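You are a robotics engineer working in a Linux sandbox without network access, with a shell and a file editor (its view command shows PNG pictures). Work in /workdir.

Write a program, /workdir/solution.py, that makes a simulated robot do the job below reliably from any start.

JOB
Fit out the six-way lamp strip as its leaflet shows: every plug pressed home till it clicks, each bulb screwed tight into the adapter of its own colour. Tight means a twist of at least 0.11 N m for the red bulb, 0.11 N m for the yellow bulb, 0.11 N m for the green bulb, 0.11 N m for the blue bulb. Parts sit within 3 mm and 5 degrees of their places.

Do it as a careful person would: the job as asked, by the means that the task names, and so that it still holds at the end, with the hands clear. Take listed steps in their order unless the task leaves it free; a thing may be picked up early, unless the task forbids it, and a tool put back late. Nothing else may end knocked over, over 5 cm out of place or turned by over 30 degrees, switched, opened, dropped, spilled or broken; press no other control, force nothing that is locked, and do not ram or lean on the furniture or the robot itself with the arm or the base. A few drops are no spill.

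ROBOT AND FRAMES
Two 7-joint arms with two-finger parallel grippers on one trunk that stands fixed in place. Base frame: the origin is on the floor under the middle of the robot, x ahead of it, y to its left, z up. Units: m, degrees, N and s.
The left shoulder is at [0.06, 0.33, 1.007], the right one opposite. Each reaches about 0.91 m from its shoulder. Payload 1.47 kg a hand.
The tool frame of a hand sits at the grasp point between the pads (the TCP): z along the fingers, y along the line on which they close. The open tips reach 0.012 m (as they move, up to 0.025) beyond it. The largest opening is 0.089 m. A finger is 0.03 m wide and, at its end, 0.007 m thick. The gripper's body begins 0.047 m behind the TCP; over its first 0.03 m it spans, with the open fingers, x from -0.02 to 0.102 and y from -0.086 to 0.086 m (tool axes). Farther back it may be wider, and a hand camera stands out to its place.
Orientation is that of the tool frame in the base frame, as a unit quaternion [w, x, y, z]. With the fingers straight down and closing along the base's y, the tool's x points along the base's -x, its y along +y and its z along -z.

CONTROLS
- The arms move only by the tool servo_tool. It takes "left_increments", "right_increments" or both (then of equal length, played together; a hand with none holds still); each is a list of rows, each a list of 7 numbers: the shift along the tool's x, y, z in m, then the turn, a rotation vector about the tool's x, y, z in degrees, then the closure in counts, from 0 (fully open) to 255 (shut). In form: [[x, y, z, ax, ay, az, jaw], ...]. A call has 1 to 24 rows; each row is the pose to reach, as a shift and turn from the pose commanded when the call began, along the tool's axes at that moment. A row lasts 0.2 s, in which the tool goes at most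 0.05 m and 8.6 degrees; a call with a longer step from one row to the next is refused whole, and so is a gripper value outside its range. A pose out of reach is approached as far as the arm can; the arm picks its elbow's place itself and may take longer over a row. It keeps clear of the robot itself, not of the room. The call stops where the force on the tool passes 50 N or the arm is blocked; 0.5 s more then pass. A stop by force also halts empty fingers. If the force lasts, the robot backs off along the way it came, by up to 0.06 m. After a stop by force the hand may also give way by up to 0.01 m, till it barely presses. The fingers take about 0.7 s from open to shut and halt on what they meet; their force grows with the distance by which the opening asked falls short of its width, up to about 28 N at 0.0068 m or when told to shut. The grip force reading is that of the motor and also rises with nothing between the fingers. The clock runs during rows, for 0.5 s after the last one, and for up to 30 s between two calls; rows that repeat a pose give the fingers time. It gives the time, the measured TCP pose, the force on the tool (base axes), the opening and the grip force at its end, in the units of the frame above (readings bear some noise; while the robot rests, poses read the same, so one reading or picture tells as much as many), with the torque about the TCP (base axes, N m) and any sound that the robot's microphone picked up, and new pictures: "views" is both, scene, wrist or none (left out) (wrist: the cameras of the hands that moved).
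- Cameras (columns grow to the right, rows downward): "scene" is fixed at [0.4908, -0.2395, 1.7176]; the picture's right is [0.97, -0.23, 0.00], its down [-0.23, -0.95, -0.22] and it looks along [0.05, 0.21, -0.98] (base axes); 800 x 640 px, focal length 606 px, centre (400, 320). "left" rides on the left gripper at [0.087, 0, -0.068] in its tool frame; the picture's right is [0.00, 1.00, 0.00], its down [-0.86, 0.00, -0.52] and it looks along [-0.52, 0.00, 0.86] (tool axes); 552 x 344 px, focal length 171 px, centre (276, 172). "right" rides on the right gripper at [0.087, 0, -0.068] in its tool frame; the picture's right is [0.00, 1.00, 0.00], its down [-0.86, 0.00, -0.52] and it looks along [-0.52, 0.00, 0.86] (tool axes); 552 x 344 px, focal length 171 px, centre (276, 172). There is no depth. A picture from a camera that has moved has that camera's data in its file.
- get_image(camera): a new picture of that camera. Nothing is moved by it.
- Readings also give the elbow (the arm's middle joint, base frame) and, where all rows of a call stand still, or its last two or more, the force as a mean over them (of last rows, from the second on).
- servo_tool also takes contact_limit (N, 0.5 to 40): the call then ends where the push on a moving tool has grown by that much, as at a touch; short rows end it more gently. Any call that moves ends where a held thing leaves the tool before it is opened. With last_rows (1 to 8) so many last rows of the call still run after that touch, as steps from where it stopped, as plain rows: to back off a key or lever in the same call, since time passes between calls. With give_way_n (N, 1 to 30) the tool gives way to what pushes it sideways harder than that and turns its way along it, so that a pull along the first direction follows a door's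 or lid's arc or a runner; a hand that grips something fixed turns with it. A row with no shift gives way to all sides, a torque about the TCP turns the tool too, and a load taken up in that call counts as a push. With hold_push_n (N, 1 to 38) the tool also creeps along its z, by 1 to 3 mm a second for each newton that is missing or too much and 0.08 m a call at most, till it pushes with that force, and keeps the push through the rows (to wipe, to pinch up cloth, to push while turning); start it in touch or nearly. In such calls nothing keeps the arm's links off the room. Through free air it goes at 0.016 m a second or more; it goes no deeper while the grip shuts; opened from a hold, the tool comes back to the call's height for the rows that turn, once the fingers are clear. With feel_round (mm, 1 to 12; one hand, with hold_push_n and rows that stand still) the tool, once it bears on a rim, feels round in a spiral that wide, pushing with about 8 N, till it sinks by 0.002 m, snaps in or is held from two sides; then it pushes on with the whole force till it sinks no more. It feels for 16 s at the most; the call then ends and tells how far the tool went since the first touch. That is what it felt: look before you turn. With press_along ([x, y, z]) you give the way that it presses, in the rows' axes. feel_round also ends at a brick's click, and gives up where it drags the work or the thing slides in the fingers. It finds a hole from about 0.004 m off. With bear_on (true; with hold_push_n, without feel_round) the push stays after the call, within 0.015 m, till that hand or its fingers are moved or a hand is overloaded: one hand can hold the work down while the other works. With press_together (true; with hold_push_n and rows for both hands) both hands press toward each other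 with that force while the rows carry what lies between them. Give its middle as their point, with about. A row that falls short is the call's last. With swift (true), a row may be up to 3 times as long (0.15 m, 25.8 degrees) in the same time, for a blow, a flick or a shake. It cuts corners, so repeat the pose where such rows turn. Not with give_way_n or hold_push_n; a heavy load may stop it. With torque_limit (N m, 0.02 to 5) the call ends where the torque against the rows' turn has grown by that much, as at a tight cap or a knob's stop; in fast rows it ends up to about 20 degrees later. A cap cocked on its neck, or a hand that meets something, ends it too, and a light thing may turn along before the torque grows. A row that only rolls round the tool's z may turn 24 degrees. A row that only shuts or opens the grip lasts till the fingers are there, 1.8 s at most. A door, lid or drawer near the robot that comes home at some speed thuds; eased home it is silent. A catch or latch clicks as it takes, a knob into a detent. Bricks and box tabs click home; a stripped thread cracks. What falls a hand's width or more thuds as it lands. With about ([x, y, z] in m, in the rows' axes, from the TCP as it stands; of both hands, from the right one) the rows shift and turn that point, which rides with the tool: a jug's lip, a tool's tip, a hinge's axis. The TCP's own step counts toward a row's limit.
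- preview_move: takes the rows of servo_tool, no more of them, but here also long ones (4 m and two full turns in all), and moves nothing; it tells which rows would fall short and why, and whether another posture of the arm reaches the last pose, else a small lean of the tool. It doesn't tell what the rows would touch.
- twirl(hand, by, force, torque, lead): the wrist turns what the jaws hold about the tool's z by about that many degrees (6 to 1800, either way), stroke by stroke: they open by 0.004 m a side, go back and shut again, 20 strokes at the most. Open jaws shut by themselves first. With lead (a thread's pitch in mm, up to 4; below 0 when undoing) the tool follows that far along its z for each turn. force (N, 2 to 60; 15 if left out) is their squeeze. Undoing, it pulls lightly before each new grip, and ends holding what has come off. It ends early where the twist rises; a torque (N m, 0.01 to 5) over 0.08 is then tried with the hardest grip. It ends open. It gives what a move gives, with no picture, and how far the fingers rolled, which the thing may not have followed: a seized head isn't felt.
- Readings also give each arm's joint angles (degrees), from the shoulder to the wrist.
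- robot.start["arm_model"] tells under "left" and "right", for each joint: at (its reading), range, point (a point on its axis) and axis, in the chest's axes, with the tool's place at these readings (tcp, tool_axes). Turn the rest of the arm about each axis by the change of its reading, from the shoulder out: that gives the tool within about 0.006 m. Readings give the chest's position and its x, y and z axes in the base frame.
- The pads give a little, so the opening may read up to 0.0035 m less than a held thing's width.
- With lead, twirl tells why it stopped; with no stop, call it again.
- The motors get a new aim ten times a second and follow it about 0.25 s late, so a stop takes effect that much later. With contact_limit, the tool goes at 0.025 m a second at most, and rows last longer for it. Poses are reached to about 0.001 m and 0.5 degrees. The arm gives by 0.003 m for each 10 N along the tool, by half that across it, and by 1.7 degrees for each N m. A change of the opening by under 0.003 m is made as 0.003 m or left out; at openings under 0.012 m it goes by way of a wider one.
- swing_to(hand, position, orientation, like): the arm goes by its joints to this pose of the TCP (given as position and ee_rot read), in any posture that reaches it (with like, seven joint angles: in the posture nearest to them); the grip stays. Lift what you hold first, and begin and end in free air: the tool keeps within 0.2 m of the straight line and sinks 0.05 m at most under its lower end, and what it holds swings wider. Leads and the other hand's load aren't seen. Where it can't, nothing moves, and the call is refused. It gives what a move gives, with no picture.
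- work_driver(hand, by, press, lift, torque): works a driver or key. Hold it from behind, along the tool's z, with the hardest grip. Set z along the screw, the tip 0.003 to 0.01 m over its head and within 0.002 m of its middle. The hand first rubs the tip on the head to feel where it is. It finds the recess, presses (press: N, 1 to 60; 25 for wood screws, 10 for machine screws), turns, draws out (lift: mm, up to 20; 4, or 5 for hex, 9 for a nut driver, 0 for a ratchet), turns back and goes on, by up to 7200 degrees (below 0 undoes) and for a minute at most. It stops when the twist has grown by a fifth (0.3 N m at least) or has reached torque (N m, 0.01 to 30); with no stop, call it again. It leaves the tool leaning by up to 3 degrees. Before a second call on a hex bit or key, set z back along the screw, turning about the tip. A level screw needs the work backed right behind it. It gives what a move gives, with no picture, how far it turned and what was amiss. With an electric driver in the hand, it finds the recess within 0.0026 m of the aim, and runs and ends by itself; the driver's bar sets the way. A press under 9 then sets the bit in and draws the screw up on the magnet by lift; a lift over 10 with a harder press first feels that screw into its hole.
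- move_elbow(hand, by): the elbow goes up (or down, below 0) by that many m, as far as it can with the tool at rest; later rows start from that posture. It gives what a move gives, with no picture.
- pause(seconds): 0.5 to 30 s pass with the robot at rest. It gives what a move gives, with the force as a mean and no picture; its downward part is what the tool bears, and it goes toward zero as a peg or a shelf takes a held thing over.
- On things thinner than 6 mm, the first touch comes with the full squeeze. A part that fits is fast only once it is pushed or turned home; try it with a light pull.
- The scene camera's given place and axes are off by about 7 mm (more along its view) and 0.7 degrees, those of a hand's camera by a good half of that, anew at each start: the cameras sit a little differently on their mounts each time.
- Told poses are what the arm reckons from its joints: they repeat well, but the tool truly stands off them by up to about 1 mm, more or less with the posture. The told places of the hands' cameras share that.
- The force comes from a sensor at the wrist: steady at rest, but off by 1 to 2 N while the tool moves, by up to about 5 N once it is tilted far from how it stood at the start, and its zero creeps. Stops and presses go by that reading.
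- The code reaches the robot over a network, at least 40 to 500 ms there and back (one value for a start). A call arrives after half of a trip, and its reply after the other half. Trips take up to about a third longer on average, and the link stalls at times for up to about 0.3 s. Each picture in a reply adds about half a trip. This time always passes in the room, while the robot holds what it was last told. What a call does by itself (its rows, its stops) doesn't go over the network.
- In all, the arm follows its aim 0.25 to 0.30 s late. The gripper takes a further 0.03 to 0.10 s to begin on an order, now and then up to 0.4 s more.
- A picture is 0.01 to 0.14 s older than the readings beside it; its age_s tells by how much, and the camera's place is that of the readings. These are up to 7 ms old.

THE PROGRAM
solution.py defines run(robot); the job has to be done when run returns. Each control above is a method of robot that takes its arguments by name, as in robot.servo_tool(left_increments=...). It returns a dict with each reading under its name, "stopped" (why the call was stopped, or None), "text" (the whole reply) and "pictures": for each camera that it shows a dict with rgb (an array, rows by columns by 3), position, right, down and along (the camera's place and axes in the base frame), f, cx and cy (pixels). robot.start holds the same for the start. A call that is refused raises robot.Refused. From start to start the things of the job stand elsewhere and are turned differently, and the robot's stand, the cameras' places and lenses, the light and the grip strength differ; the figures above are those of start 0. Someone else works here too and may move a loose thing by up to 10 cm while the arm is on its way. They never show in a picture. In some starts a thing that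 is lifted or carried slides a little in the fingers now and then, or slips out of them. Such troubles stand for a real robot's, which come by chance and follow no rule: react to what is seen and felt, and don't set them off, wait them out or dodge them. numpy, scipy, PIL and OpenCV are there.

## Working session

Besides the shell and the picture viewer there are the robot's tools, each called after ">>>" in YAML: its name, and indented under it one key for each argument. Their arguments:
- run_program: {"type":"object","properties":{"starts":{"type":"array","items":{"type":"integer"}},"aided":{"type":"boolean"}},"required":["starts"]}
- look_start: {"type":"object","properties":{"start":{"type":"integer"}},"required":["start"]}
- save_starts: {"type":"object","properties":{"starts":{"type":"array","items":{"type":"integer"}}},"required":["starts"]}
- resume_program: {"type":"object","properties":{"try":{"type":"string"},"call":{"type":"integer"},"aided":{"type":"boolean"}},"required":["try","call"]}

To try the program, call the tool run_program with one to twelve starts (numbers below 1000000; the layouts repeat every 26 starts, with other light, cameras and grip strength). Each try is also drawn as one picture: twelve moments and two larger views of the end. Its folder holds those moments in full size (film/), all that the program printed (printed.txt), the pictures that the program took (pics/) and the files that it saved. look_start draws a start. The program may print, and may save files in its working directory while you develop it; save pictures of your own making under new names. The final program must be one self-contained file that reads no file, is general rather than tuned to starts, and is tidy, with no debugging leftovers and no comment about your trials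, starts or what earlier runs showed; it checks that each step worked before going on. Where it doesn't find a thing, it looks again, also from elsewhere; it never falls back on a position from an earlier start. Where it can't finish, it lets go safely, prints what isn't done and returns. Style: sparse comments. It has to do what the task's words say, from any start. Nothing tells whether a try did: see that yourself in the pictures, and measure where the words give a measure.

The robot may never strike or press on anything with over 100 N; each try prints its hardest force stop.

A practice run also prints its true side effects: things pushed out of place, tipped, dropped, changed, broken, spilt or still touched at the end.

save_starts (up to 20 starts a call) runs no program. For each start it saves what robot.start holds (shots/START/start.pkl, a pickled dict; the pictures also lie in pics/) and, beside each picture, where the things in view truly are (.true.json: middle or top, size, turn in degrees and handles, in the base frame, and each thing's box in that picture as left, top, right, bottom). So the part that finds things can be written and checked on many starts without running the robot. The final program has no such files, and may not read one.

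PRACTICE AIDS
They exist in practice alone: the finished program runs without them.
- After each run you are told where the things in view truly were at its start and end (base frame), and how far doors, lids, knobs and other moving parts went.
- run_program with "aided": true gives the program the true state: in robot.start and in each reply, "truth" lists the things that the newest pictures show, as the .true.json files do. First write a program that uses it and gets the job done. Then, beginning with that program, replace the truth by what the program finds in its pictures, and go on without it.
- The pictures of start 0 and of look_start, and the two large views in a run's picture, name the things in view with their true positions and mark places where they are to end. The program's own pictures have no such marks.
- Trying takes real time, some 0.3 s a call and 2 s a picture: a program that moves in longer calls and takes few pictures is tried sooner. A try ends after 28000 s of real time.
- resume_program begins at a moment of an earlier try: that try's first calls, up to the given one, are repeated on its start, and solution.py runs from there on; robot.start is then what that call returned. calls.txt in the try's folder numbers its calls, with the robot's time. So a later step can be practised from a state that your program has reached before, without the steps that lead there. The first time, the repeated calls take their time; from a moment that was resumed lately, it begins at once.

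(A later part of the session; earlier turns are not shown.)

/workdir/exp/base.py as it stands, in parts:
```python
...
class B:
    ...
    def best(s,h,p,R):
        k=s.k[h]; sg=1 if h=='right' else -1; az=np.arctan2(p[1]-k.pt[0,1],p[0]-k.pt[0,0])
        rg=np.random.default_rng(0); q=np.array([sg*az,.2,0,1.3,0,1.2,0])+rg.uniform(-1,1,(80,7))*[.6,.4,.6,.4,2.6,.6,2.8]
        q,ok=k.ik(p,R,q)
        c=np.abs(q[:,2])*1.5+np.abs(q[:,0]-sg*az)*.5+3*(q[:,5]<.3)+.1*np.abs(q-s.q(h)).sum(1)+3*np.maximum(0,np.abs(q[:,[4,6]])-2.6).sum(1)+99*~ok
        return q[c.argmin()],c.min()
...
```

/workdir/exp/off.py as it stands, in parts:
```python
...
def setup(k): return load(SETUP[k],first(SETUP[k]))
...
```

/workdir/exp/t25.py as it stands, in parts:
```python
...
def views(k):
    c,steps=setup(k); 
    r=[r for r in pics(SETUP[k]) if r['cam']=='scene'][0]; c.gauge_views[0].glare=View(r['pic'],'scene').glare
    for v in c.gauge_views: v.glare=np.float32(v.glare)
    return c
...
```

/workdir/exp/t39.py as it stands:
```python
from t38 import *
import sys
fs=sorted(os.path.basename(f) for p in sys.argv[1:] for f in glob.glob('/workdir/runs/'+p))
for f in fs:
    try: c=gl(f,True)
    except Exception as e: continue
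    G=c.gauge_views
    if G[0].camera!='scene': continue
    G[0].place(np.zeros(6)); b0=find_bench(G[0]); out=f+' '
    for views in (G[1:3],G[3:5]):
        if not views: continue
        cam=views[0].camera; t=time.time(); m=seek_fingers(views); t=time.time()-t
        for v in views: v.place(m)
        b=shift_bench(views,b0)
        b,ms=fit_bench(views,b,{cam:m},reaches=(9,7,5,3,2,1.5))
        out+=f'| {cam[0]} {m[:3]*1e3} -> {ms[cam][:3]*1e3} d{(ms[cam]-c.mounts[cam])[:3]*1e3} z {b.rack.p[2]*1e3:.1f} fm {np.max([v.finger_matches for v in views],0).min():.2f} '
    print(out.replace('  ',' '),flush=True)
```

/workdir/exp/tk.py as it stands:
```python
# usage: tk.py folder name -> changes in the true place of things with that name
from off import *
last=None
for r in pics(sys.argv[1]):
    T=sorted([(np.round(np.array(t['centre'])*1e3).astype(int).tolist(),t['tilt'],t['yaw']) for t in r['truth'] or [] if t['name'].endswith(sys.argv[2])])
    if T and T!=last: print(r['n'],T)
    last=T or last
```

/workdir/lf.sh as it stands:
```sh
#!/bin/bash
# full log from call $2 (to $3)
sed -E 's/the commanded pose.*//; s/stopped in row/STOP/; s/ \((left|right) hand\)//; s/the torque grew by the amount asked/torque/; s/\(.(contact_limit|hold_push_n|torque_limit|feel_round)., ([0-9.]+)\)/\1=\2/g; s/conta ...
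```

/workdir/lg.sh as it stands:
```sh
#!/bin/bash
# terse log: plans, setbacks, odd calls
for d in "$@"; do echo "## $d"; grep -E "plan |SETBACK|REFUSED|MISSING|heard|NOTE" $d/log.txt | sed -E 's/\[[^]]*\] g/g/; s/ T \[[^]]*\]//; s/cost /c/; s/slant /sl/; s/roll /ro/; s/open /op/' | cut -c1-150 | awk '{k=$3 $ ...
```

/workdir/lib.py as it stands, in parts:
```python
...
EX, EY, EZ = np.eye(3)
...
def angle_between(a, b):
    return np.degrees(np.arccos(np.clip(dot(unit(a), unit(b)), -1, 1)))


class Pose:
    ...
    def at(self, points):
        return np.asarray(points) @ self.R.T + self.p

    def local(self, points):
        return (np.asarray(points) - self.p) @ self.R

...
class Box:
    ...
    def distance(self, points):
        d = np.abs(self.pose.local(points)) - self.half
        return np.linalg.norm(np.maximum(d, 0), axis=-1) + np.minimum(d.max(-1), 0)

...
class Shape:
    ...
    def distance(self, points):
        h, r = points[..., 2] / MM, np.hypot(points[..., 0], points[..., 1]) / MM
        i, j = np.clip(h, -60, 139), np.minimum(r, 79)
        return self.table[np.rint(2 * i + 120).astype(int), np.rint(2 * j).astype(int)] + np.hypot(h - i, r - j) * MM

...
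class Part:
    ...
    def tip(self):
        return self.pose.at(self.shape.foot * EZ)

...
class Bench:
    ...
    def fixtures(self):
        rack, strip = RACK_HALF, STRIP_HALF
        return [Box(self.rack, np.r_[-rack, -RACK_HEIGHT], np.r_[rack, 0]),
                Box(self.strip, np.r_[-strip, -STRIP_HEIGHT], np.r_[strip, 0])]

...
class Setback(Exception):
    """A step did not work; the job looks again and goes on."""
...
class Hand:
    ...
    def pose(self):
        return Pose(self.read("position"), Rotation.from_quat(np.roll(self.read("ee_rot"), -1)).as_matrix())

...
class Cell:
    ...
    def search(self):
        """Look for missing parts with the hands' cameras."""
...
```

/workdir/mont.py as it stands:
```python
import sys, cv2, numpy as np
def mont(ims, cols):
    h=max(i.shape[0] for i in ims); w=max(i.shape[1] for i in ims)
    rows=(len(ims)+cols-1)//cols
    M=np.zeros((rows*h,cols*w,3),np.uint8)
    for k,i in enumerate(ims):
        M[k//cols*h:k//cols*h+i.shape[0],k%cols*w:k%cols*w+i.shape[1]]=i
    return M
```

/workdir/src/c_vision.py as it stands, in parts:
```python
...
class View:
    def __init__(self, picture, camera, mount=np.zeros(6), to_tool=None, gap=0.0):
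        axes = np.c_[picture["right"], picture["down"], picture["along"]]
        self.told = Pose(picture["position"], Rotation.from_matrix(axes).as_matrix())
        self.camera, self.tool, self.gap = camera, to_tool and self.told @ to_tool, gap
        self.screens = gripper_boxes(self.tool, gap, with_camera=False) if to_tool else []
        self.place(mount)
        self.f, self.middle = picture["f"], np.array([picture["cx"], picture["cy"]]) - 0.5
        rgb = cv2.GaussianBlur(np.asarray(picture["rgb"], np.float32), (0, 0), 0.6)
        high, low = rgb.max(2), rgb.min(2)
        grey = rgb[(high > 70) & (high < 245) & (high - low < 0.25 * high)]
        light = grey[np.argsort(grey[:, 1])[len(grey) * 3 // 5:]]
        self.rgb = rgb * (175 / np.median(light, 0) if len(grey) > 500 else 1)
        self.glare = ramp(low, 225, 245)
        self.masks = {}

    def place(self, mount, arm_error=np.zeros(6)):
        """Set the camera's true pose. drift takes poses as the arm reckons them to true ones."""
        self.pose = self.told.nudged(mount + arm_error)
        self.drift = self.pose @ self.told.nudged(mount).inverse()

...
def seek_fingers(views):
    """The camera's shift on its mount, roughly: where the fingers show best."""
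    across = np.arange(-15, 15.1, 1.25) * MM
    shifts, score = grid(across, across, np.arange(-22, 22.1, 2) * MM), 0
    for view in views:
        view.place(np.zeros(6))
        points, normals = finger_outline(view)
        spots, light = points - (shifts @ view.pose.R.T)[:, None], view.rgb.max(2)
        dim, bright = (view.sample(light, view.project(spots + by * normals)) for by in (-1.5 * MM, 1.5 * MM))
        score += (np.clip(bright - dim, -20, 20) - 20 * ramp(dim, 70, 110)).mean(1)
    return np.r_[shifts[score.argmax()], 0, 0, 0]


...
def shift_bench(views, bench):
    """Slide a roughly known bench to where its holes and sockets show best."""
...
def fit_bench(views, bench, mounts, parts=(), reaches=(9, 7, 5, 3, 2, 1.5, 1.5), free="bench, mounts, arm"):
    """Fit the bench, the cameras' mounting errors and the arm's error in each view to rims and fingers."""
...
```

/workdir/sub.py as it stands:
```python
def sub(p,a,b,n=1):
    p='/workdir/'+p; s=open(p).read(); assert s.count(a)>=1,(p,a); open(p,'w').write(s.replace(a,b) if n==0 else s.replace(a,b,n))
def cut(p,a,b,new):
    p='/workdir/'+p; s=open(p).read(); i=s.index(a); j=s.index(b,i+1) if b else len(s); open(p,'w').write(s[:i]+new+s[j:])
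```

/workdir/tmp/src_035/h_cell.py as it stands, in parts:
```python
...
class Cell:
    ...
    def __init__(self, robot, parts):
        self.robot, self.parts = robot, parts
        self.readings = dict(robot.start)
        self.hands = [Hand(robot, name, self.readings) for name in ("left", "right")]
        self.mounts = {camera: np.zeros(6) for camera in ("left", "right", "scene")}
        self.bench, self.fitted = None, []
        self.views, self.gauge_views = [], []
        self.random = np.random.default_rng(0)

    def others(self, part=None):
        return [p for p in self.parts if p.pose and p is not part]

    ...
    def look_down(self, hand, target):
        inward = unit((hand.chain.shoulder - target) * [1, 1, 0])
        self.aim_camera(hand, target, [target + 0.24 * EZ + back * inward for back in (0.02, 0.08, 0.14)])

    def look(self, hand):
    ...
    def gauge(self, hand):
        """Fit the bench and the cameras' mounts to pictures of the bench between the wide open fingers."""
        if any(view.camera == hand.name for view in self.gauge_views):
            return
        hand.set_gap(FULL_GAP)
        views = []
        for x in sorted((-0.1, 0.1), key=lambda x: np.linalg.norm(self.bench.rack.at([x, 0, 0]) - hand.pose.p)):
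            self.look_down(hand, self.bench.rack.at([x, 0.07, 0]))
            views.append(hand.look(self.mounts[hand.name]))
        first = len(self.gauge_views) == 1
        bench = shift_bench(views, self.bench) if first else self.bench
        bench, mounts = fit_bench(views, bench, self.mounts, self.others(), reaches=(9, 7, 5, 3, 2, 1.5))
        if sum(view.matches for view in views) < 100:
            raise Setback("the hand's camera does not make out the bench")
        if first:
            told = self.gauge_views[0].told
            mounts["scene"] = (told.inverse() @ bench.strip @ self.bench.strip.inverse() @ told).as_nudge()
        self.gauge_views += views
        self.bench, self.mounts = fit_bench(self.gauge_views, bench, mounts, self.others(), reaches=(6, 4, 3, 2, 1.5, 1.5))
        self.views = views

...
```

```bash
cd /workdir && export PYTHONPATH=$PYTHONPATH:exp OMP_NUM_THREADS=1 && python3 - <<'E'
from sub import *
cut('src/h_cell.py','''        views = []
        for x in sorted((-0.1, 0.1)''','''        if first:
            told''','''        first, views = len(self.gauge_views) == 1, []
        ends = sorted((-0.1, 0.1), key=lambda x: np.linalg.norm(self.bench.rack.at([x, 0, 0]) - hand.pose.p))
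        for x, y in ((ends[0], 0.07), (ends[1], 0.07), (0, 0.14), (ends[0], 0.14), (0, 0.02)):
            with suppress(NoWay):
                self.look_down(hand, self.bench.rack.at([x, y, 0]))
                views.append(hand.look(self.mounts[hand.name]))
            if len(views) > 1:
                mounts = {**self.mounts, hand.name: seek_fingers(views)}
                bench = shift_bench(views, self.bench) if first else self.bench
                bench, mounts = fit_bench(views, bench, mounts, self.others(), reaches=(9, 7, 5, 3, 2, 1.5))
                if sum(v.matches for v in views) > 100 and np.max([v.finger_matches for v in views], 0).min() > 0.6:
                    break
        else:
            raise Setback("the hand's camera does not make out the bench and the fingers")
''')
sub('src/c_vision.py','''    """The camera's shift on its mount, roughly: where the fingers show best."""''','''    """Set the camera's shift on its mount roughly, to where the fingers show best."""''')
sub('src/c_vision.py','''    return np.r_[shifts[score.argmax()], 0, 0, 0]
''','''    mount = np.r_[shifts[score.argmax()], 0, 0, 0]
    for view in views:
        view.place(mount)
    return mount
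''')
sub('src/c_vision.py','''        self.masks = {}
''','''        self.masks, self.matches, self.finger_matches = {}, 0, np.zeros(2)
''')
E
sed -n '/def gauge/,/def keyed/p' src/h_cell.py; python3 build.py exp/dev.py; python3 exp/t39.py '02[4-9]*' '03[0-3]*' | awk '{print}' | sed -E 's/\[[^]]*\] -> //g' | cut -c1-170
```

```text
    def gauge(self, hand):
        """Fit the bench and the cameras' mounts to pictures of the bench between the wide open fingers."""
        if any(view.camera == hand.name for view in self.gauge_views):
            return
        hand.set_gap(FULL_GAP)
        first, views = len(self.gauge_views) == 1, []
        ends = sorted((-0.1, 0.1), key=lambda x: np.linalg.norm(self.bench.rack.at([x, 0, 0]) - hand.pose.p))
        for x, y in ((ends[0], 0.07), (ends[1], 0.07), (0, 0.14), (ends[0], 0.14), (0, 0.02)):
            with suppress(NoWay):
                self.look_down(hand, self.bench.rack.at([x, y, 0]))
                views.append(hand.look(self.mounts[hand.name]))
            if len(views) > 1:
                mounts = {**self.mounts, hand.name: seek_fingers(views)}
                bench = shift_bench(views, self.bench) if first else self.bench
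                bench, mounts = fit_bench(views, bench, mounts, self.others(), reaches=(9, 7, 5, 3, 2, 1.5))
                if sum(v.matches for v in views) > 100 and np.max([v.finger_matches for v in views], 0).min() > 0.6:
                    break
        else:
            raise Setback("the hand's camera does not make out the bench and the fingers")
        if first:
            told = self.gauge_views[0].told
            mounts["scene"] = (told.inverse() @ bench.strip @ self.bench.strip.inverse() @ told).as_nudge()
        self.gauge_views += views
        self.bench, self.mounts = fit_bench(self.gauge_views, bench, mounts, self.others(), reaches=(6, 4, 3, 2, 1.5, 1.5))
        self.views = views

    def keyed_sites(self):
024_start1 | r [ 0.7 -1.1 0.3] d[-0.2 0. -0. ] z 753.6 fm 0.96 | l [-4.2 4.3 -0.5] d[ 0.1 -0.1 0. ] z 753.6 fm 0.89 
024_start2 | l [ 4.7 4.1 -8. ] d[ 0. -0. 0.] z 753.8 fm 0.96 
024_start3 | r [-3.  4.8 1.8] d[ 0.1 -0.2 -0. ] z 754.3 fm 0.82 | l [-0.9 1.7 3. ] d[0. 0. 0.] z 753.9 fm 1.00 
024_start5 | r [ 1.8 3.3 -8.6] d[-0.  0.1 0. ] z 753.9 fm 1.00 | l [-1.2 -3.9 4.1] d[-0.2 0.1 -0.1] z 754.3 fm 0.96 
025_start1 | r [ 0.7 -1.1 0.3] d[-0.1 -0.  0. ] z 753.6 fm 0.96 
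027_start10 | r [-2.9 2.1 1.1] d[-0. 0. -0.] z 754.2 fm 0.96 
027_start11 | r [ 1.6 -3.1 1.3] d[ 0. -0. 0.] z 753.4 fm 0.96 
027_start12 | r [ 4.7 -0.5 6.2] d[-0. 0. -0.] z 753.1 fm 0.96 
027_start13 | l [-3.4 2.1 2.7] d[ 0. -0. -0.] z 754.6 fm 1.00 
027_start14 | r [ 1.8 2.8 -0.4] d[ 0. -0. 0.] z 753.0 fm 1.00 
027_start15 | r [2.1 1. 2.9] d[ 0. -0. 0.] z 753.5 fm 0.93 
027_start16 | r [ 0.3 0.6 -5. ] d[ 0. 0. -0.] z 754.2 fm 1.00 
027_start17 | r [ 4.5 -1.7 6.4] d[ 0. -0. 0.] z 754.1 fm 0.96 
027_start18 | l [-2.1 -3.7 3.3] d[-0. -0. 0.] z 753.7 fm 0.96 
027_start7 | r [1.6 4.4 0.5] d[ 0. 0. -0.] z 753.9 fm 0.96 
027_start8 | l [-1.6 -2.2 1.4] d[ 0. 0. -0.] z 753.9 fm 0.96 
027_start9 | l [-1.4 -0.4 -1.7] d[ 0. 0. -0.] z 754.3 fm 1.00 
028_start0 | l [ 2.2 -0.8 -1. ] d[ 0. -0. 0.] z 753.7 fm 1.00 
028_start1 | r [ 0.8 -1.2 0.4] d[-0.1 -0.1 0. ] z 753.7 fm 0.96 
028_start19 | l [-2.7 -1.3 -4.5] d[ 0.1 -0.  0. ] z 753.9 fm 1.00 
028_start2 | l [ 4.7 4. -8. ] d[ 0. -0. 0.] z 754.0 fm 1.00 
028_start20 | r [-5.5 1.5 -0.2] d[-0. -0. 0.] z 754.0 fm 1.00 
028_start21 | r [-1.6 0.8 2.6] d[ 0.1 -0.1 0. ] z 753.4 fm 1.00 
028_start22 | l [-0.9 0.7 -6.8] d[0. 0. 0.] z 753.4 fm 0.96 
028_start23 | r [-0.2 -0.8 -5.4] d[-0. -0.1 0. ] z 754.3 fm 0.96 
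028_start24 | l [ 2.2 -1.2 2.4] d[0. 0. 0.] z 753.8 fm 0.79 
028_start25 | l [0.5 2.3 1.8] d[ 0. -0. 0.] z 753.7 fm 0.93 
028_start4 | l [2.8 1.9 0.3] d[ 0. -0. 0.] z 754.1 fm 1.00 
028_start6 | r [ 2. -2.6 3.6] d[ 0.1 -0.1 0. ] z 753.8 fm 1.00 
029_start18 | l [-1.9 -3.7 3.2] d[-0. -0. 0.] z 754.0 fm 0.96 
029_start22 | l [-1.  0.5 -6.8] d[0.1 0. 0. ] z 753.6 fm 0.96 
029_start24 | l [ 2.1 -1.2 2.4] d[-0.1 0.  0.1] z 753.8 fm 0.86 | r [-1. -0.4 0. ] d[-0.1 -0.1 -0.1] z 754.7 fm 1.00 
029_start4 | l [2.9 2. 0.3] d[-0. -0. -0.] z 754.1 fm 1.00 | r [-0.3 2.1 0.9] d[0.2 0.1 0. ] z 753.2 fm 0.96 
030_start27 | r [ 3. -2.6 10.6] d[-0.1 -0.1 -0.1] z 754.1 fm 1.00 | l [ 0.5 -1.3 -0.4] d[-0.3 0.4 -0.1] z 752.3 fm 0.89 
030_start31 | r [ 2.6 -0.2 -3.5] d[ 0.4 -0.4 0.2] z 753.8 fm 0.96 | l [-0.7 -2.1 -9. ] d[-0.1 -0.1 0. ] z 753.9 fm 0.86 
030_start44 | l [ 0.3 4.6 -4.2] d[-0. -0.4 0.1] z 754.8 fm 0.96 | r [-1.2 -5.2 -2.6] d[ 0.1 -0.3 0.3] z 754.3 fm 0.82 
030_start48 | l [-0.6 3.1 -7. ] d[ 0.3 -0.1 0. ] z 754.2 fm 0.96 | r [-1.5 -0.9 -2.2] d[ 0.1 0.1 -0. ] z 753.9 fm 0.89 
031_start33 | r [ 0.4 -1.1 -0.7] d[0.1 0.1 0.1] z 753.6 fm 1.00 | l [ 5.6 1. -0.7] d[ 0.1 -0. -0.1] z 755.0 fm 1.00 
031_start35 | l [-0.7 -0.9 -4.4] d[-0.2 0.1 -0. ] z 753.6 fm 0.96 | r [ 4.5 2.9 -2.4] d[ 0.2 -0.2 0.1] z 753.7 fm 1.00 
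031_start40 | r [-2.7 2.3 -1.7] d[-0.3 0. -0.1] z 755.0 fm 0.89 | l [-1.3 -1.2 -9.2] d[ 0.1 -0.  0.2] z 753.7 fm 1.00 
031_start70 | l [-4.1 4.8 -4.1] d[ 0.1 0. -0. ] z 754.4 fm 1.00 | r [1.9 2.5 0.1] d[ 0.1 0.6 -0.3] z 754.2 fm 0.89 
032_start70 | l [-4.1 4.8 -4.1] d[ 0.1 0. -0. ] z 754.4 fm 1.00 | r [1.9 2.5 0.1] d[ 0.1 0.6 -0.3] z 754.2 fm 0.89 
```

```bash
cd /workdir && ./lg.sh runs/035_start71 | head -90; cat runs/035_start71/printed.txt
```

```text
## runs/035_start71
11 18 plan stand_up 0 yellow bulb right c3.36 sl-50 ro-10 op50 2.5s
16 49 NOTE pick yellow bulb right c3.12 sl-50 d6 op50 ->23
29 72 NOTE boxed [] 10s
29 72 plan lay_down 0 night light right c1.60 sl-89 ro-0 op85 5.0s
34 93 NOTE pick night light right c1.49 END op85 ->14
47 116 plan stand_up 0 night light right c1.01 sl58 ro0 op59 3.4s
51 124 NOTE pick night light right c1.10 sl58 d11 op59 ->19
65 151 plan plug_in 30 night light right c1.05 sl12 ro0 op59 2.5s
65 151 NOTE pick night light right c1.05 sl12 d6 op59 ->31
     82 180.1 r servo 8 ('hold_push_n', 26) g 46.4 F [-4.2, -5.5, 23.5]  heard: snap
85 185 plan lay_down 0 night light right c1.66 sl31 ro-0 op85 2.3s
89 193 NOTE pick night light right c1.76 END op85 ->14
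104 219 plan lay_down 0 night light right c0.38 sl-90 ro0 op59 3.2s
108 230 NOTE pick night light right c4.66 sl-50 d10 op59 ->19
121 254 plan plug_in 30 night light right c1.25 sl12 ro0 op59 3.1s
121 254 NOTE pick night light right c1.25 sl12 d6 op59 ->31
     138 283.6 r servo 8 ('hold_push_n', 26) g 46.4 F [-4.9, -3.4, 22.2]  heard: snap
141 289 plan stand_up 0 blue adapter right c2.09 sl-50 ro-0 op53 10.0s
145 304 NOTE pick blue adapter right c2.13 sl58 d11 op53 ->19
160 333 plan plug_in 30 blue adapter left c1.34 sl12 ro0 op53 3.1s
167 346 NOTE pick blue adapter left c1.34 sl12 d10 op53 ->31
     183 374.1 l servo 8 ('hold_push_n', 32) g 40.4 F [-1.0, 0.4, 26.2]  heard: snap
186 379 plan stand_up 0 yellow adapter left c2.57 sl66 ro-10 op46 6.5s
191 392 NOTE pick yellow adapter left c2.57 sl-50 d1 op49 ->19
198 405 SETBACK the yellow adapter slipped from the fingers
201 409 plan lay_down 0 red adapter left c2.98 sl-99 ro0 op89 9.2s
206 429 NOTE pick red adapter left c2.20 END op89 ->14
222 454 plan stand_up 0 red adapter right c2.26 sl66 ro0 op53 7.7s
230 476 NOTE pick red adapter right c1.74 sl66 d7 op53 ->19
246 504 plan plug_in 30 red adapter left c1.23 sl0 ro0 op53 3.1s
246 504 NOTE pick red adapter left c1.23 sl0 d10 op53 ->31
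     264 542.4 l servo 8 ('hold_push_n', 26) g 40.8 F [-3.5, 0.3, 23.9]  heard: snap
267 548 plan stand_up 0 yellow adapter left c4.81 sl66 ro-20 op49 7.4s
272 563 NOTE pick yellow adapter left c5.89 sl66 d-0 op49 ->19
280 581 SETBACK the yellow adapter slipped from the fingers
285 588 plan lay_down 0 green adapter right c4.11 sl102 ro-10 op46 7.1s
290 607 NOTE pick green adapter right c3.60 sl90 d7 op46 ->14
303 631 plan stand_up 0 green adapter right c3.87 sl-66 ro0 op53 4.9s
307 642 NOTE pick green adapter right c3.70 sl-66 d3 op53 ->19
321 668 plan plug_in 30 green adapter left c1.11 sl0 ro0 op53 2.6s
321 668 NOTE pick green adapter left c1.11 sl0 d10 op53 ->31
     349 729.8 l servo 8 ('hold_push_n', 26) g 40.8 F [-5.7, 1.6, 24.0]  heard: snap
352 735 plan stand_up 0 yellow adapter left c3.86 sl-66 ro-0 op53 4.2s
357 746 NOTE pick yellow adapter left c3.61 sl66 d10 op49 ->19
369 771 SETBACK the yellow adapter slipped from the fingers
372 776 plan stand_up 0 yellow adapter right c2.90 sl-50 ro-0 op53 1.3s
377 786 NOTE pick yellow adapter right c1.98 sl-66 d10 op53 ->14
385 803 SETBACK no way to bring the yellow adapter to its place
389 812 SETBACK the yellow adapter slipped from the fingers
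392 816 plan lay_down 0 yellow adapter right c2.48 sl90 ro0 op53 4.3s
398 829 NOTE pick yellow adapter right c1.71 sl-78 d6 op53 ->14
405 845 SETBACK no way to bring the yellow adapter to its place
408 851 SETBACK the yellow adapter slipped from the fingers
411 856 plan lay_down 0 yellow adapter left c2.89 sl90 ro-20 op53 4.1s
417 871 NOTE pick yellow adapter left c2.54 sl-50 d10 op53 ->19
430 894 SETBACK the yellow adapter slipped from the fingers
433 898 plan lay_down 0 yellow adapter right c2.12 sl90 ro10 op53 3.3s
438 911 NOTE pick yellow adapter right c2.66 sl-50 d10 op53 ->19
448 930 SETBACK the arm was held up
451 934 plan stand_up 0 yellow adapter right c4.03 sl66 ro0 op53 4.6s
456 948 NOTE pick yellow adapter right c3.26 sl-50 d7 op53 ->19
466 967 SETBACK the arm was held up
469 971 plan stand_up 0 yellow adapter left c3.99 sl-50 ro0 op53 4.0s
475 986 NOTE pick yellow adapter right c4.16 sl-50 d11 op53 ->19
488 1014 SETBACK the yellow adapter slipped from the fingers
491 1020 plan lay_down 0 yellow adapter left c3.03 sl114 ro-10 op53 3.8s
496 1032 NOTE pick yellow adapter left c2.08 sl78 d10 op53 ->14
507 1057 SETBACK the yellow adapter slipped from the fingers
511 1064 plan lay_down 0 yellow adapter left c3.92 sl-66 ro0 op53 4.1s
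518 1080 NOTE pick yellow adapter right c5.53 sl-50 d10 op46 ->19
532 1112 SETBACK the yellow adapter slipped from the fingers
535 1116 plan lay_down 0 yellow adapter right c3.04 sl78 ro-10 op53 4.0s
541 1130 NOTE pick yellow adapter left c1.87 sl90 d11 op53 ->14
551 1153 SETBACK no way to bring the yellow adapter to its place
554 1161 SETBACK the yellow adapter slipped from the fingers
the yellow adapter slipped from the fingers
the yellow adapter slipped from the fingers
the yellow adapter slipped from the fingers
no way to bring the yellow adapter to its place
no way to bring the yellow adapter to its place
the yellow adapter slipped from the fingers
the arm was held up
the arm was held up
the yellow adapter slipped from the fingers
the yellow adapter slipped from the fingers
the yellow adapter slipped from the fingers
no way to bring the yellow adapter to its place
Not done: yellow adapter, red bulb, yellow bulb, green bulb, blue bulb
```

```bash
cd /workdir && W=190 ./lf.sh 035_start71 186 200 | grep -v "  found [rgbn]" | head -50; W=190 ./lf.sh 035_start71 352 390 | grep -v "found [rgbn]" | head -90
```

```text
186 379.2 l servo 3 [710.2 17.8 853.3] g 48.4 F [-0.1,-0.3,-0.4] T [0.04,-0.03,0.02] 
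186 379 == checkpoint
186 379 plan stand_up 0 yellow adapter left cost 2.57 slant 66 roll -10 open 46 6.5s
187 387.3 l swing 0 [562.1 99.6 853.6] g 48.4 F [0.4,-0.4,-0.2] T [0.06,0.06,-0.01] [ 13 29 9 97 7 63 -10]
188 388.3 l swing 0 [562.7 100. 824. ] g 48.4 F [-0.3,-0.5,0.1] T [0.07,-0.06,0.0] [ 13 31 9 98 7 59 -11]
189 388 look 112 drift [-0.1 0.5 -0.1]
190 391.5 l swing 0 [559.6 44.8 823.6] g 48.4 F [0.0,-0.3,0.1] T [0.05,0.01,0.01] [ 32 24 -3 114 15 31 78]
191 392 look 90 drift [-0.4 -0.2 -0. ]
191 392 found yellow adapter [584.5 66.9 754. ] tilt 92 ERR [ 0.5 -0.1 -2. ] tilt 97 yaw -163.0 pins -48/0
191 392 0.7s
191 392 review yellow adapter [584.6 66.9 754. ] tilt 92 ERR [ 0.6 -0.1 -2. ] tilt 97 yaw -163.0 pins -48/0
191 392 inspect yellow adapter [584.6 66.9 754. ] tilt 92 ERR [ 0.6 -0.1 -2. ] tilt 97 yaw -163.0 pins 138/75
191 392 NOTE pick yellow adapter left cost 2.57 sl-50 d1 op49 ->19
192 395.0 l servo 1 [559.7 44.8 823.4] g 48.4 F [-0.2,-0.3,0.0] T [0.04,-0.02,0.02] 
193 397.0 l swing 0 [537.8 24.5 808.7] g 48.4 F [0.1,0.3,-0.1] T [-0.05,0.01,-0.01] [ 38 30 3 106 -40 50 115]
194 398.2 l swing 0 [530.7 18.8 804.3] g 48.4 F [0.4,0.2,-0.1] T [-0.04,0.03,0.0] [ 41 33 6 106 -57 57 128]
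195 398 look 109 drift [-0.4 -0.2 -0.4]
195 398 review yellow adapter [584.5 66.8 753.9] tilt 91 ERR [ 0.5 -0.2 -2.1] tilt 97 yaw -163.0 pins 136/75
196 402.1 l servo 12 cl=6 [555.3 40. 767. ] g 48.4 F [0.2,0.6,0.1] T [-0.08,0.02,-0.03] 
197 403.7 l servo 1 [555.1 40. 767. ] g 39.6 F [0.2,0.4,0.1] T [-0.06,0.03,0.0] 
198 405.1 l servo 3 [556. 41. 807.2] g 0.0 F [0.5,0.4,-0.1] T [-0.05,0.04,0.01] STOP 3: the held thing left the tool; 
198 405 SETBACK the yellow adapter slipped from the fingers
198 405 == checkpoint
199 407.2 l swing 0 [300.3 470.9 981.1] g 0.0 F [0.4,-0.2,-0.3] T [0.05,0.07,0.01] [ 4 -18 -12 134 -25 93 101]
200 408.9 l swing 0 [ 70. 659.7 1097. ] g 0.0 F [0.0,-0.5,0.1] T [0.05,0.0,0.01] [-34 -39 -37 121 -22 92 83]
352 734.9 l servo 3 [619.8 108.8 863.1] g 47.6 F [-0.1,-0.5,-0.3] T [0.08,-0.01,0.02] 
352 735 == checkpoint
352 735 plan stand_up 0 yellow adapter left cost 3.86 slant -66 roll -0 open 53 4.2s
353 743.2 l swing 0 [558.2 43. 884.3] g 47.6 F [-0.1,-0.5,-0.4] T [0.06,-0.01,0.04] [ 15 16 14 116 1 33 91]
354 744.3 l swing 0 [558.4 42.3 824.8] g 47.6 F [0.0,-0.9,-0.1] T [0.11,0.0,0.04] [ 17 23 13 118 0 25 91]
355 744 look 72 drift [-0.8 -0.2 -0.1]
356 746.5 l swing 0 [565. 41.9 826.9] g 47.6 F [0.0,-0.7,-0.3] T [0.11,-0.01,-0.01] [20 41 13 81 -8 72 62]
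357 746 look 70 drift [-0.6 0.2 0.2]
357 746 found yellow adapter [587. 65. 754.5] tilt 90 ERR [ 1. -0. -1.5] tilt 95 yaw 145.0 pins -38/-0
357 746 1.0s
357 746 review yellow adapter [587.1 65. 754.5] tilt 90 ERR [ 1.1 0. -1.5] tilt 95 yaw 145.0 pins -38/-0
357 746 inspect yellow adapter [587.1 65. 754.5] tilt 90 ERR [ 1.1 0. -1.5] tilt 95 yaw 145.0 pins 142/40
357 746 NOTE pick yellow adapter left cost 3.61 sl66 d10 op49 ->19
358 753.2 l servo 1 [564.9 41.9 827. ] g 47.6 F [0.0,-0.5,-0.4] T [0.08,0.01,-0.01] 
359 756.5 l swing 0 [549.8 35.1 811.3] g 47.6 F [0.3,0.0,-0.2] T [0.0,0.03,0.02] [ 46 27 -9 112 -36 36 -60]
360 756 look 26 drift [0.7 0.3 0.4]
360 756 review yellow adapter [587.1 65.3 754.8] tilt 91 ERR [ 1.1 0.3 -1.2] tilt 95 yaw 145.0 pins 142/40
361 760.0 l servo 12 cl=6 [569.1 45.9 766.2] g 47.6 F [-0.1,0.1,-0.3] T [-0.01,-0.02,0.01] 
362 761.7 l servo 1 [569. 45.7 766.3] g 40.8 F [0.0,-0.2,-0.3] T [-0.01,-0.03,0.0] 
363 763.0 l servo 3 [568.1 47.9 793.6] g 41.3 F [7.5,-4.4,-22.4] T [-0.45,0.3,0.47] 
364 763 look 18 drift [0.6 0.5 0.4]
364 763 load [-3.3 -0.5 8.4] [ 50.5 -0.1 -27.1] yellow adapter [586.3 68.1 786.1] tilt 86 ERR [0.3 1.1 9.1] tilt 72 yaw 128.0 pins 138/41
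365 764.8 l servo 4 [567.4 45.3 857.7] g 0.0 F [-0.4,0.1,-0.6] T [0.0,-0.08,0.0] STOP 4: the held thing left the tool; 
366 765.9 l swing 0 [567.2 44.7 862.5] g 0.0 F [0.0,0.1,0.0] T [-0.01,0.0,0.01] [ 43 23 -7 110 -34 42 -66]
367 767.2 l swing 0 [565.8 31. 863. ] g 0.0 F [0.2,-0.4,-0.3] T [0.03,0.01,0.04] [ 36 19 -3 117 -35 27 -51]
368 769.6 l swing 0 [555.9 -25.4 863.1] g 0.0 F [0.0,-1.7,-0.7] T [0.04,0.01,0.16] [ 11 36 12 128 -40 -44 6]
369 770.6 l swing 0 [555.8 -25.7 833.3] g 0.0 F [0.3,-1.5,-0.3] T [0.08,0.06,0.13] [ 12 41 10 127 -38 -47 3]
369 771 SETBACK the yellow adapter slipped from the fingers
369 771 == checkpoint
370 773.5 l swing 0 [363.2 382.8 965. ] g 0.0 F [0.4,0.2,-0.5] T [-0.01,0.02,0.02] [-10 -47 14 162 -17 51 -25]
371 775.5 l swing 0 [ 70.5 659. 1097.5] g 0.0 F [0.2,-1.4,-0.4] T [0.16,0.06,0.02] [-68 -30 -15 122 -7 87 -53]
372 776 found yellow adapter [587.7 64. 754.4] tilt 90 ERR [-0.3 -1. -2.6] tilt 100 yaw 148.0 pins -37/-1
372 776 found yellow bulb [504.3 -85.7 766.7] tilt 0 ERR [ 0.3 -0.7 -5.3] tilt 0 yaw -75.0 pins -0/-0
372 776 1.9s
372 776 == checkpoint
372 776 plan stand_up 0 yellow adapter right cost 2.90 slant -50 roll -0 open 53 1.3s
373 781.3 r swing 0 [ 441.9 -271. 923.7] g 48.0 F [-0.5,0.5,-0.6] T [-0.07,-0.02,0.03] [ -5 13 16 108 -4 91 -11]
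374 783.7 r swing 0 [565.6 40.3 825.3] g 48.0 F [-0.6,0.5,-0.5] T [-0.06,-0.07,0.01] [20 46 19 75 -4 67 8]
375 784 look 62 drift [-0.1 0.1 0.1]
376 786.3 r swing 0 [558.3 41.1 822.1] g 48.0 F [0.4,0.5,-0.4] T [-0.06,0.04,0.0] [ 44 37 -4 90 -18 52 -11]
377 786 look 70 drift [ 0. -0.3 -0.1]
377 786 found yellow adapter [588.7 65.5 756.3] tilt 97 ERR [ 0.7 0.5 -0.7] tilt 100 yaw 148.0 pins -37/-0
377 786 0.8s
377 786 review yellow adapter [588.8 65.5 756.3] tilt 97 ERR [ 0.8 0.5 -0.7] tilt 100 yaw 148.0 pins -37/-0
377 786 inspect yellow adapter [588.8 65.5 756.3] tilt 97 ERR [ 0.8 0.5 -0.7] tilt 100 yaw 148.0 pins 147/34
377 786 NOTE pick yellow adapter right cost 1.98 sl-66 d10 op53 ->14
378 793.5 r servo 1 [557.5 41. 821.2] g 52.8 F [-0.4,0.1,-0.1] T [0.0,-0.05,0.03] 
379 795.3 r swing 0 [556.9 28.9 812.4] g 52.8 F [-0.6,0.2,-0.5] T [0.0,-0.09,0.0] [ 20 29 15 113 -5 19 -21]
380 796.5 r swing 0 [556.6 23.2 807.3] g 52.8 F [-0.6,-0.1,-0.9] T [0.06,-0.11,-0.01] [ 10 30 25 122 2 2 -26]
381 796 look 86 drift [ 0.1 -0.1 -0.3]
381 796 review yellow adapter [588.6 64.8 754.1] tilt 91 ERR [ 0.6 -0.2 -2.9] tilt 100 yaw 148.0 pins 143/34
382 800.3 r servo 12 cl=6 [572.8 43.6 765.9] g 52.8 F [-0.4,0.2,-0.3] T [-0.01,-0.04,0.01] 
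383 802.0 r servo 1 [572.4 43.7 765.6] g 40.8 F [-0.5,0.2,-0.5] T [0.01,-0.03,0.01] 
384 803.3 r servo 3 [572.3 44.5 794.2] g 40.4 F [8.5,8.0,-20.8] T [-0.25,0.17,0.17] 
385 803 look 48 drift [ 0. -0. -0.4]
385 803 load [-0.1 -0. 17. ] [-41.1 0. -39.9] yellow adapter [588.4 64.7 771.4] tilt 70 ERR [ 0.4 -1.3 -6.6] tilt 69 yaw 131.0 pins 130/32
385 803 SETBACK no way to bring the yellow adapter to its place
385 803 == checkpoint
386 807.3 r servo 5 [571.6 43. 864.6] g 0.0 F [-0.5,0.3,-0.4] T [-0.02,-0.07,0.0] STOP 4: the held thing left the tool; 
387 809.1 r swing 0 [563.9 11.8 851.3] g 0.0 F [-0.2,0.4,-0.6] T [-0.06,-0.03,0.01] [ 34 32 4 94 -16 53 -36]
388 810.3 r swing 0 [559.2 -3. 844.4] g 0.0 F [0.0,0.2,-0.5] T [-0.03,-0.01,0.01] [ 43 38 -2 84 -25 68 -43]
389 811.5 r swing 0 [555.7 -18.6 837.7] g 0.0 F [0.4,0.6,-1.0] T [-0.13,0.02,-0.05] [ 53 48 -8 75 -34 83 -51]
389 812 SETBACK the yellow adapter slipped from the fingers
390 813.5 r swing 0 [ 303.1 -465.5 993.3] g 0.0 F [-0.6,0.2,0.1] T [0.0,-0.08,-0.01] [ 3 -6 -20 121 -14 104 -47]
```

```bash
cd /workdir && export PYTHONPATH=$PYTHONPATH:exp OMP_NUM_THREADS=1 && cat exp/pv.py; python3 exp/tk.py 035_start71 "yellow bulb adapter" | head -40; python3 exp/pv.py 035_start71:189,191,355,357,364,385
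```

```text
# usage: pv.py folder:n[,n..] ...  -> tmp/a.png with believed outlines
from off import *
ims=[]
for a in sys.argv[1:]:
    f,ns=a.split(':'); ns=[int(x) for x in ns.split(',')]
    st=pickle.load(open('/workdir/shots/0/start.pkl','rb')); lens=Hand(Fake(st),'left',st).lens
    for r in pics(f):
        if r['n'] in ns:
            S=unplain(r['state']); v=View(r['pic'],r['cam'],S['mounts'][r['cam']],lens.inverse() if r['cam']!='scene' else None,r['gap'])
            parts=[p.moved(x[0]) for p,x in zip(sum(kit(),[]),S['parts']) if x[0]]
            if v.tool:
                fit_bench([v],S['bench'],S['mounts'],parts,reaches=(4,3,2,1.5,1.5),free='arm')
                L=S['hands'][r['cam']=='right'][2]
                if L: parts.append(Part(L[0],L[1],v.drift@v.tool@L[2]))
            im=np.array(r['pic']['rgb']).copy(); k=1.4 if v.tool else 1; im=cv2.resize(im,None,fx=k,fy=k,interpolation=cv2.INTER_CUBIC)
            for p in parts:
                pts=p.pose.at(p.shape.outline(p.pose.local(v.pose.p))[0])
                if p.shape.pins: pts=np.vstack([pts,p.pose.at([[s*PIN_SPREAD,0,-h] for s in(-1,1) for h in(.004,.011,.018)])])
                for q in (v.project(pts)+.5)*k-.5:
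                    if np.abs(q).max()<3000: cv2.circle(im,tuple(np.rint(q).astype(int).tolist()),0,(255,0,255),-1)
            cv2.putText(im,f'{f} {r["n"]}',(5,15),0,.5,(255,255,0)); ims.append(im)
Image.fromarray(mont(ims,min(2,len(ims)))).save('/workdir/tmp/a.png')
6 [([584, 67, 756], 97, -163.0)]
201 [([588, 64, 756], 98, 149.0)]
285 [([587, 66, 755], 99, 146.0)]
355 [([586, 65, 756], 95, 145.0)]
364 [([586, 67, 777], 72, 128.0)]
372 [([588, 65, 757], 100, 148.0)]
385 [([588, 66, 778], 69, 131.0)]
392 [([587, 65, 757], 100, 146.0)]
405 [([586, 66, 776], 72, 131.0)]
411 [([588, 65, 757], 100, 147.0)]
427 [([588, 66, 778], 66, 133.0)]
433 [([589, 64, 756], 98, 147.0)]
446 [([588, 65, 777], 67, 136.0)]
451 [([583, 67, 756], 98, 137.0)]
464 [([586, 68, 777], 67, 131.0)]
469 [([583, 67, 756], 98, 138.0)]
485 [([586, 68, 778], 66, 130.0)]
491 [([589, 64, 756], 99, 147.0)]
505 [([588, 65, 775], 70, 137.0)]
511 [([586, 66, 756], 99, 141.0)]
528 [([588, 66, 778], 67, 133.0)]
535 [([589, 64, 756], 98, 148.0)]
551 [([588, 65, 777], 68, 134.0)]
```

View /workdir/tmp/a.png

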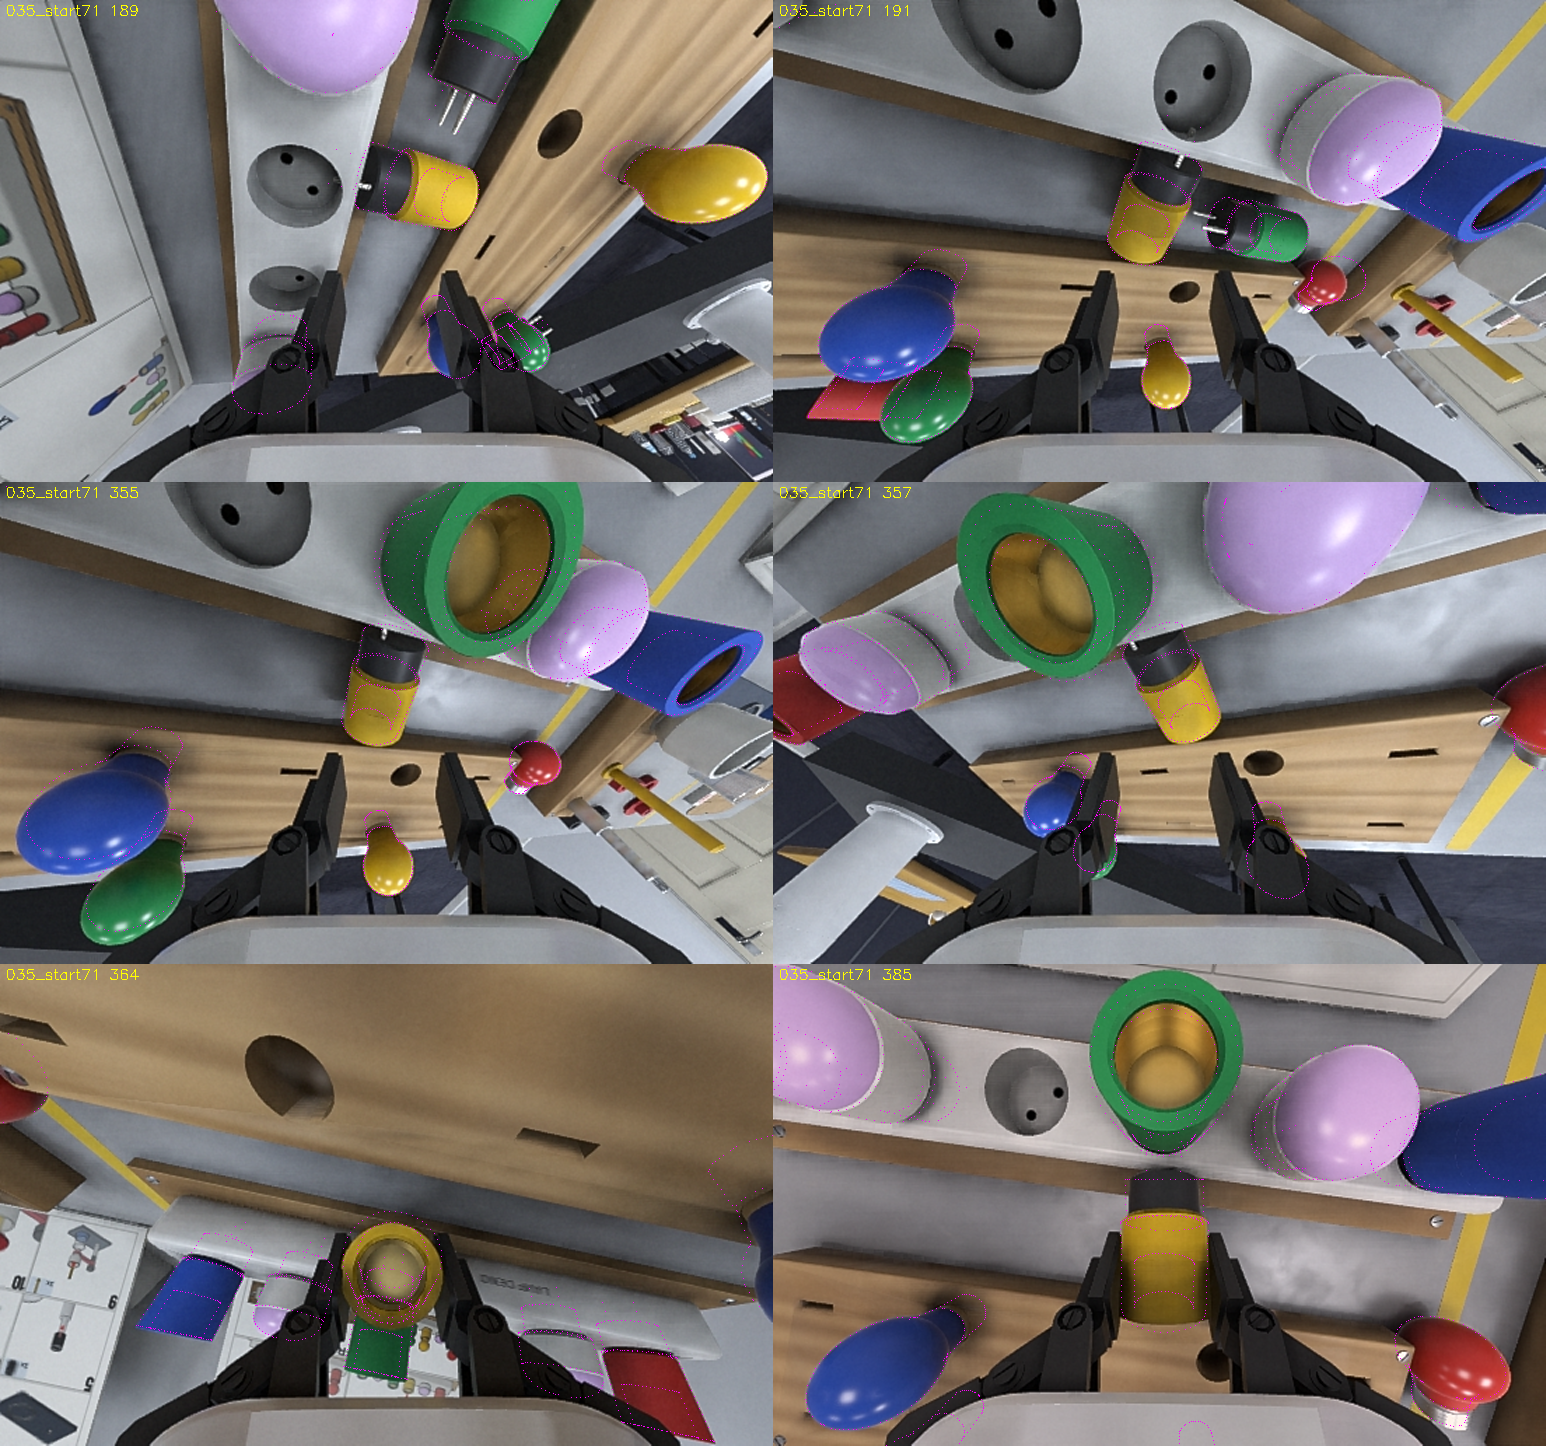

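```bash
cd /workdir && export PYTHONPATH=$PYTHONPATH:exp OMP_NUM_THREADS=1 && cat > exp/t40.py <<'E'
from off import *
for k in range(26):
    c,steps=setup(k)
    for p in c.others():
        if p.shape.pins and not p.upright:
            d=[s.distance(p.tip[None])[0]*1e3 for s in c.bench.fixtures()]
            o=min(s.distance(p.tip[None])[0]*1e3 for s in c.others(p))
            if min(d)<4 or o<3: print(k,p.name,np.round(d,1),round(o,1),'tilt',round(angle_between(p.pose.z,EZ)),c.bench.rack.local(p.tip)*1e3)
E
python3 exp/t40.py; grep -h "servo [0-9]* \[" runs/03[45]*/log.txt | awk '{print}' | python3 -c "
import sys,re
for l in sys.stdin:
    m=re.search(r'F \[([^]]*)\]',l); F=[float(x) for x in m.group(1).split(',')]
    if F[2]<-5: print(l[:170].rstrip())
" | head -30
```

```text
0 red adapter [84.3  1.1] 37.6 tilt 90 [-43.2 151.8  -3.4]
0 green adapter [ 42.4 142.4] -1.0 tilt 90 [246.4  19.9  -3.4]
2 night light [ 0.9 84.6] 83.2 tilt 74 [-171.2   68.4  -12.3]
2 green adapter [-0.1 85.5] 60.8 tilt 76 [140.6  67.4 -11.4]
5 green adapter [84.9  0.8] 56.8 tilt 90 [-37.5 152.4  -3.6]
7 red adapter [  1.8 222.5] 60.4 tilt 90 [-156.   -69.3   -2.7]
8 night light [-1.1 86.7] 92.9 tilt 82 [-190.3   66.4   -4. ]
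9 night light [ 1.8 87.1] 51.4 tilt 89 [57.5 66.   1.8]
9 yellow adapter [117.6  -6.9] 155.0 tilt 104 [-133.   183.7   18. ]
10 yellow adapter [85.2  0.4] 55.1 tilt 90 [190.6 152.7  -4.1]
11 yellow adapter [83.7  1.9] 72.5 tilt 91 [ 38.1 151.2  -0.5]
12 night light [  3.4 224. ] 64.0 tilt 90 [-154.6  -70.9   -0.6]
16 green adapter [  3.5 224.1] 107.4 tilt 90 [156.8 -71.   -4.2]
17 night light [ 2.6 82.9] 69.1 tilt 90 [-22.3  70.1  -0.7]
19 yellow adapter [ 98.7 -13.2] 64.9 tilt 91 [ 36.8 166.2   1. ]
22 green adapter [29.9 55.8] -0.9 tilt 90 [84.3 97.4 -3.4]
     363 763.0 l servo 3 [568.1  47.9 793.6] g 41.3 F [7.5, -4.4, -22.4] T [-0.45, 0.3, 0.47]
     384 803.3 r servo 3 [572.3  44.5 794.2] g 40.4 F [8.5, 8.0, -20.8] T [-0.25, 0.17, 0.17]
     404 844.9 r servo 3 [568.1  48.4 801.8] g 41.3 F [4.5, 6.0, -12.9] T [-0.02, 0.13, 0.65]
     426 887.1 l servo 3 [569.9  44.3 791.3] g 40.8 F [7.7, -1.1, -27.0] T [-0.45, 0.33, -0.36]
     445 924.5 r servo 3 [570.2  42.2 790.4] g 40.8 F [6.9, 9.7, -22.8] T [-0.28, 0.35, -0.66]
     447 927.8 r servo 5 [569.   42.2 797.5] g 40.8 F [0.3, 0.3, -5.1] T [0.09, -0.13, -0.16]  stops so far: 1, the hardest at 50 N stopped in row 3 (right hand): the for
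     463 961.7 r servo 3 [563.7  44.2 798.7] g 40.8 F [12.1, 7.0, -16.1] T [-0.12, 0.03, 0.44]  stops so far: 1, the hardest at 50 N
     484 1006.9 r servo 3 [565.8  46.2 792.5] g 40.8 F [12.4, 6.5, -20.6] T [0.02, 0.23, 0.62]  stops so far: 2, the hardest at 50 N
     504 1050.8 l servo 3 [576.5  44.1 796.2] g 41.6 F [4.6, -1.5, -17.8] T [-0.49, 0.07, -1.02]  stops so far: 2, the hardest at 50 N
     527 1103.9 r servo 3 [570.4  42.2 792.7] g 40.0 F [11.7, 10.3, -21.9] T [-0.25, 0.13, -0.15]  stops so far: 2, the hardest at 50 N
     550 1152.7 l servo 3 [576.2  48.6 795.9] g 40.8 F [5.0, -0.9, -18.3] T [-0.21, -0.02, -0.45]  stops so far: 3, the hardest at 57 N
```

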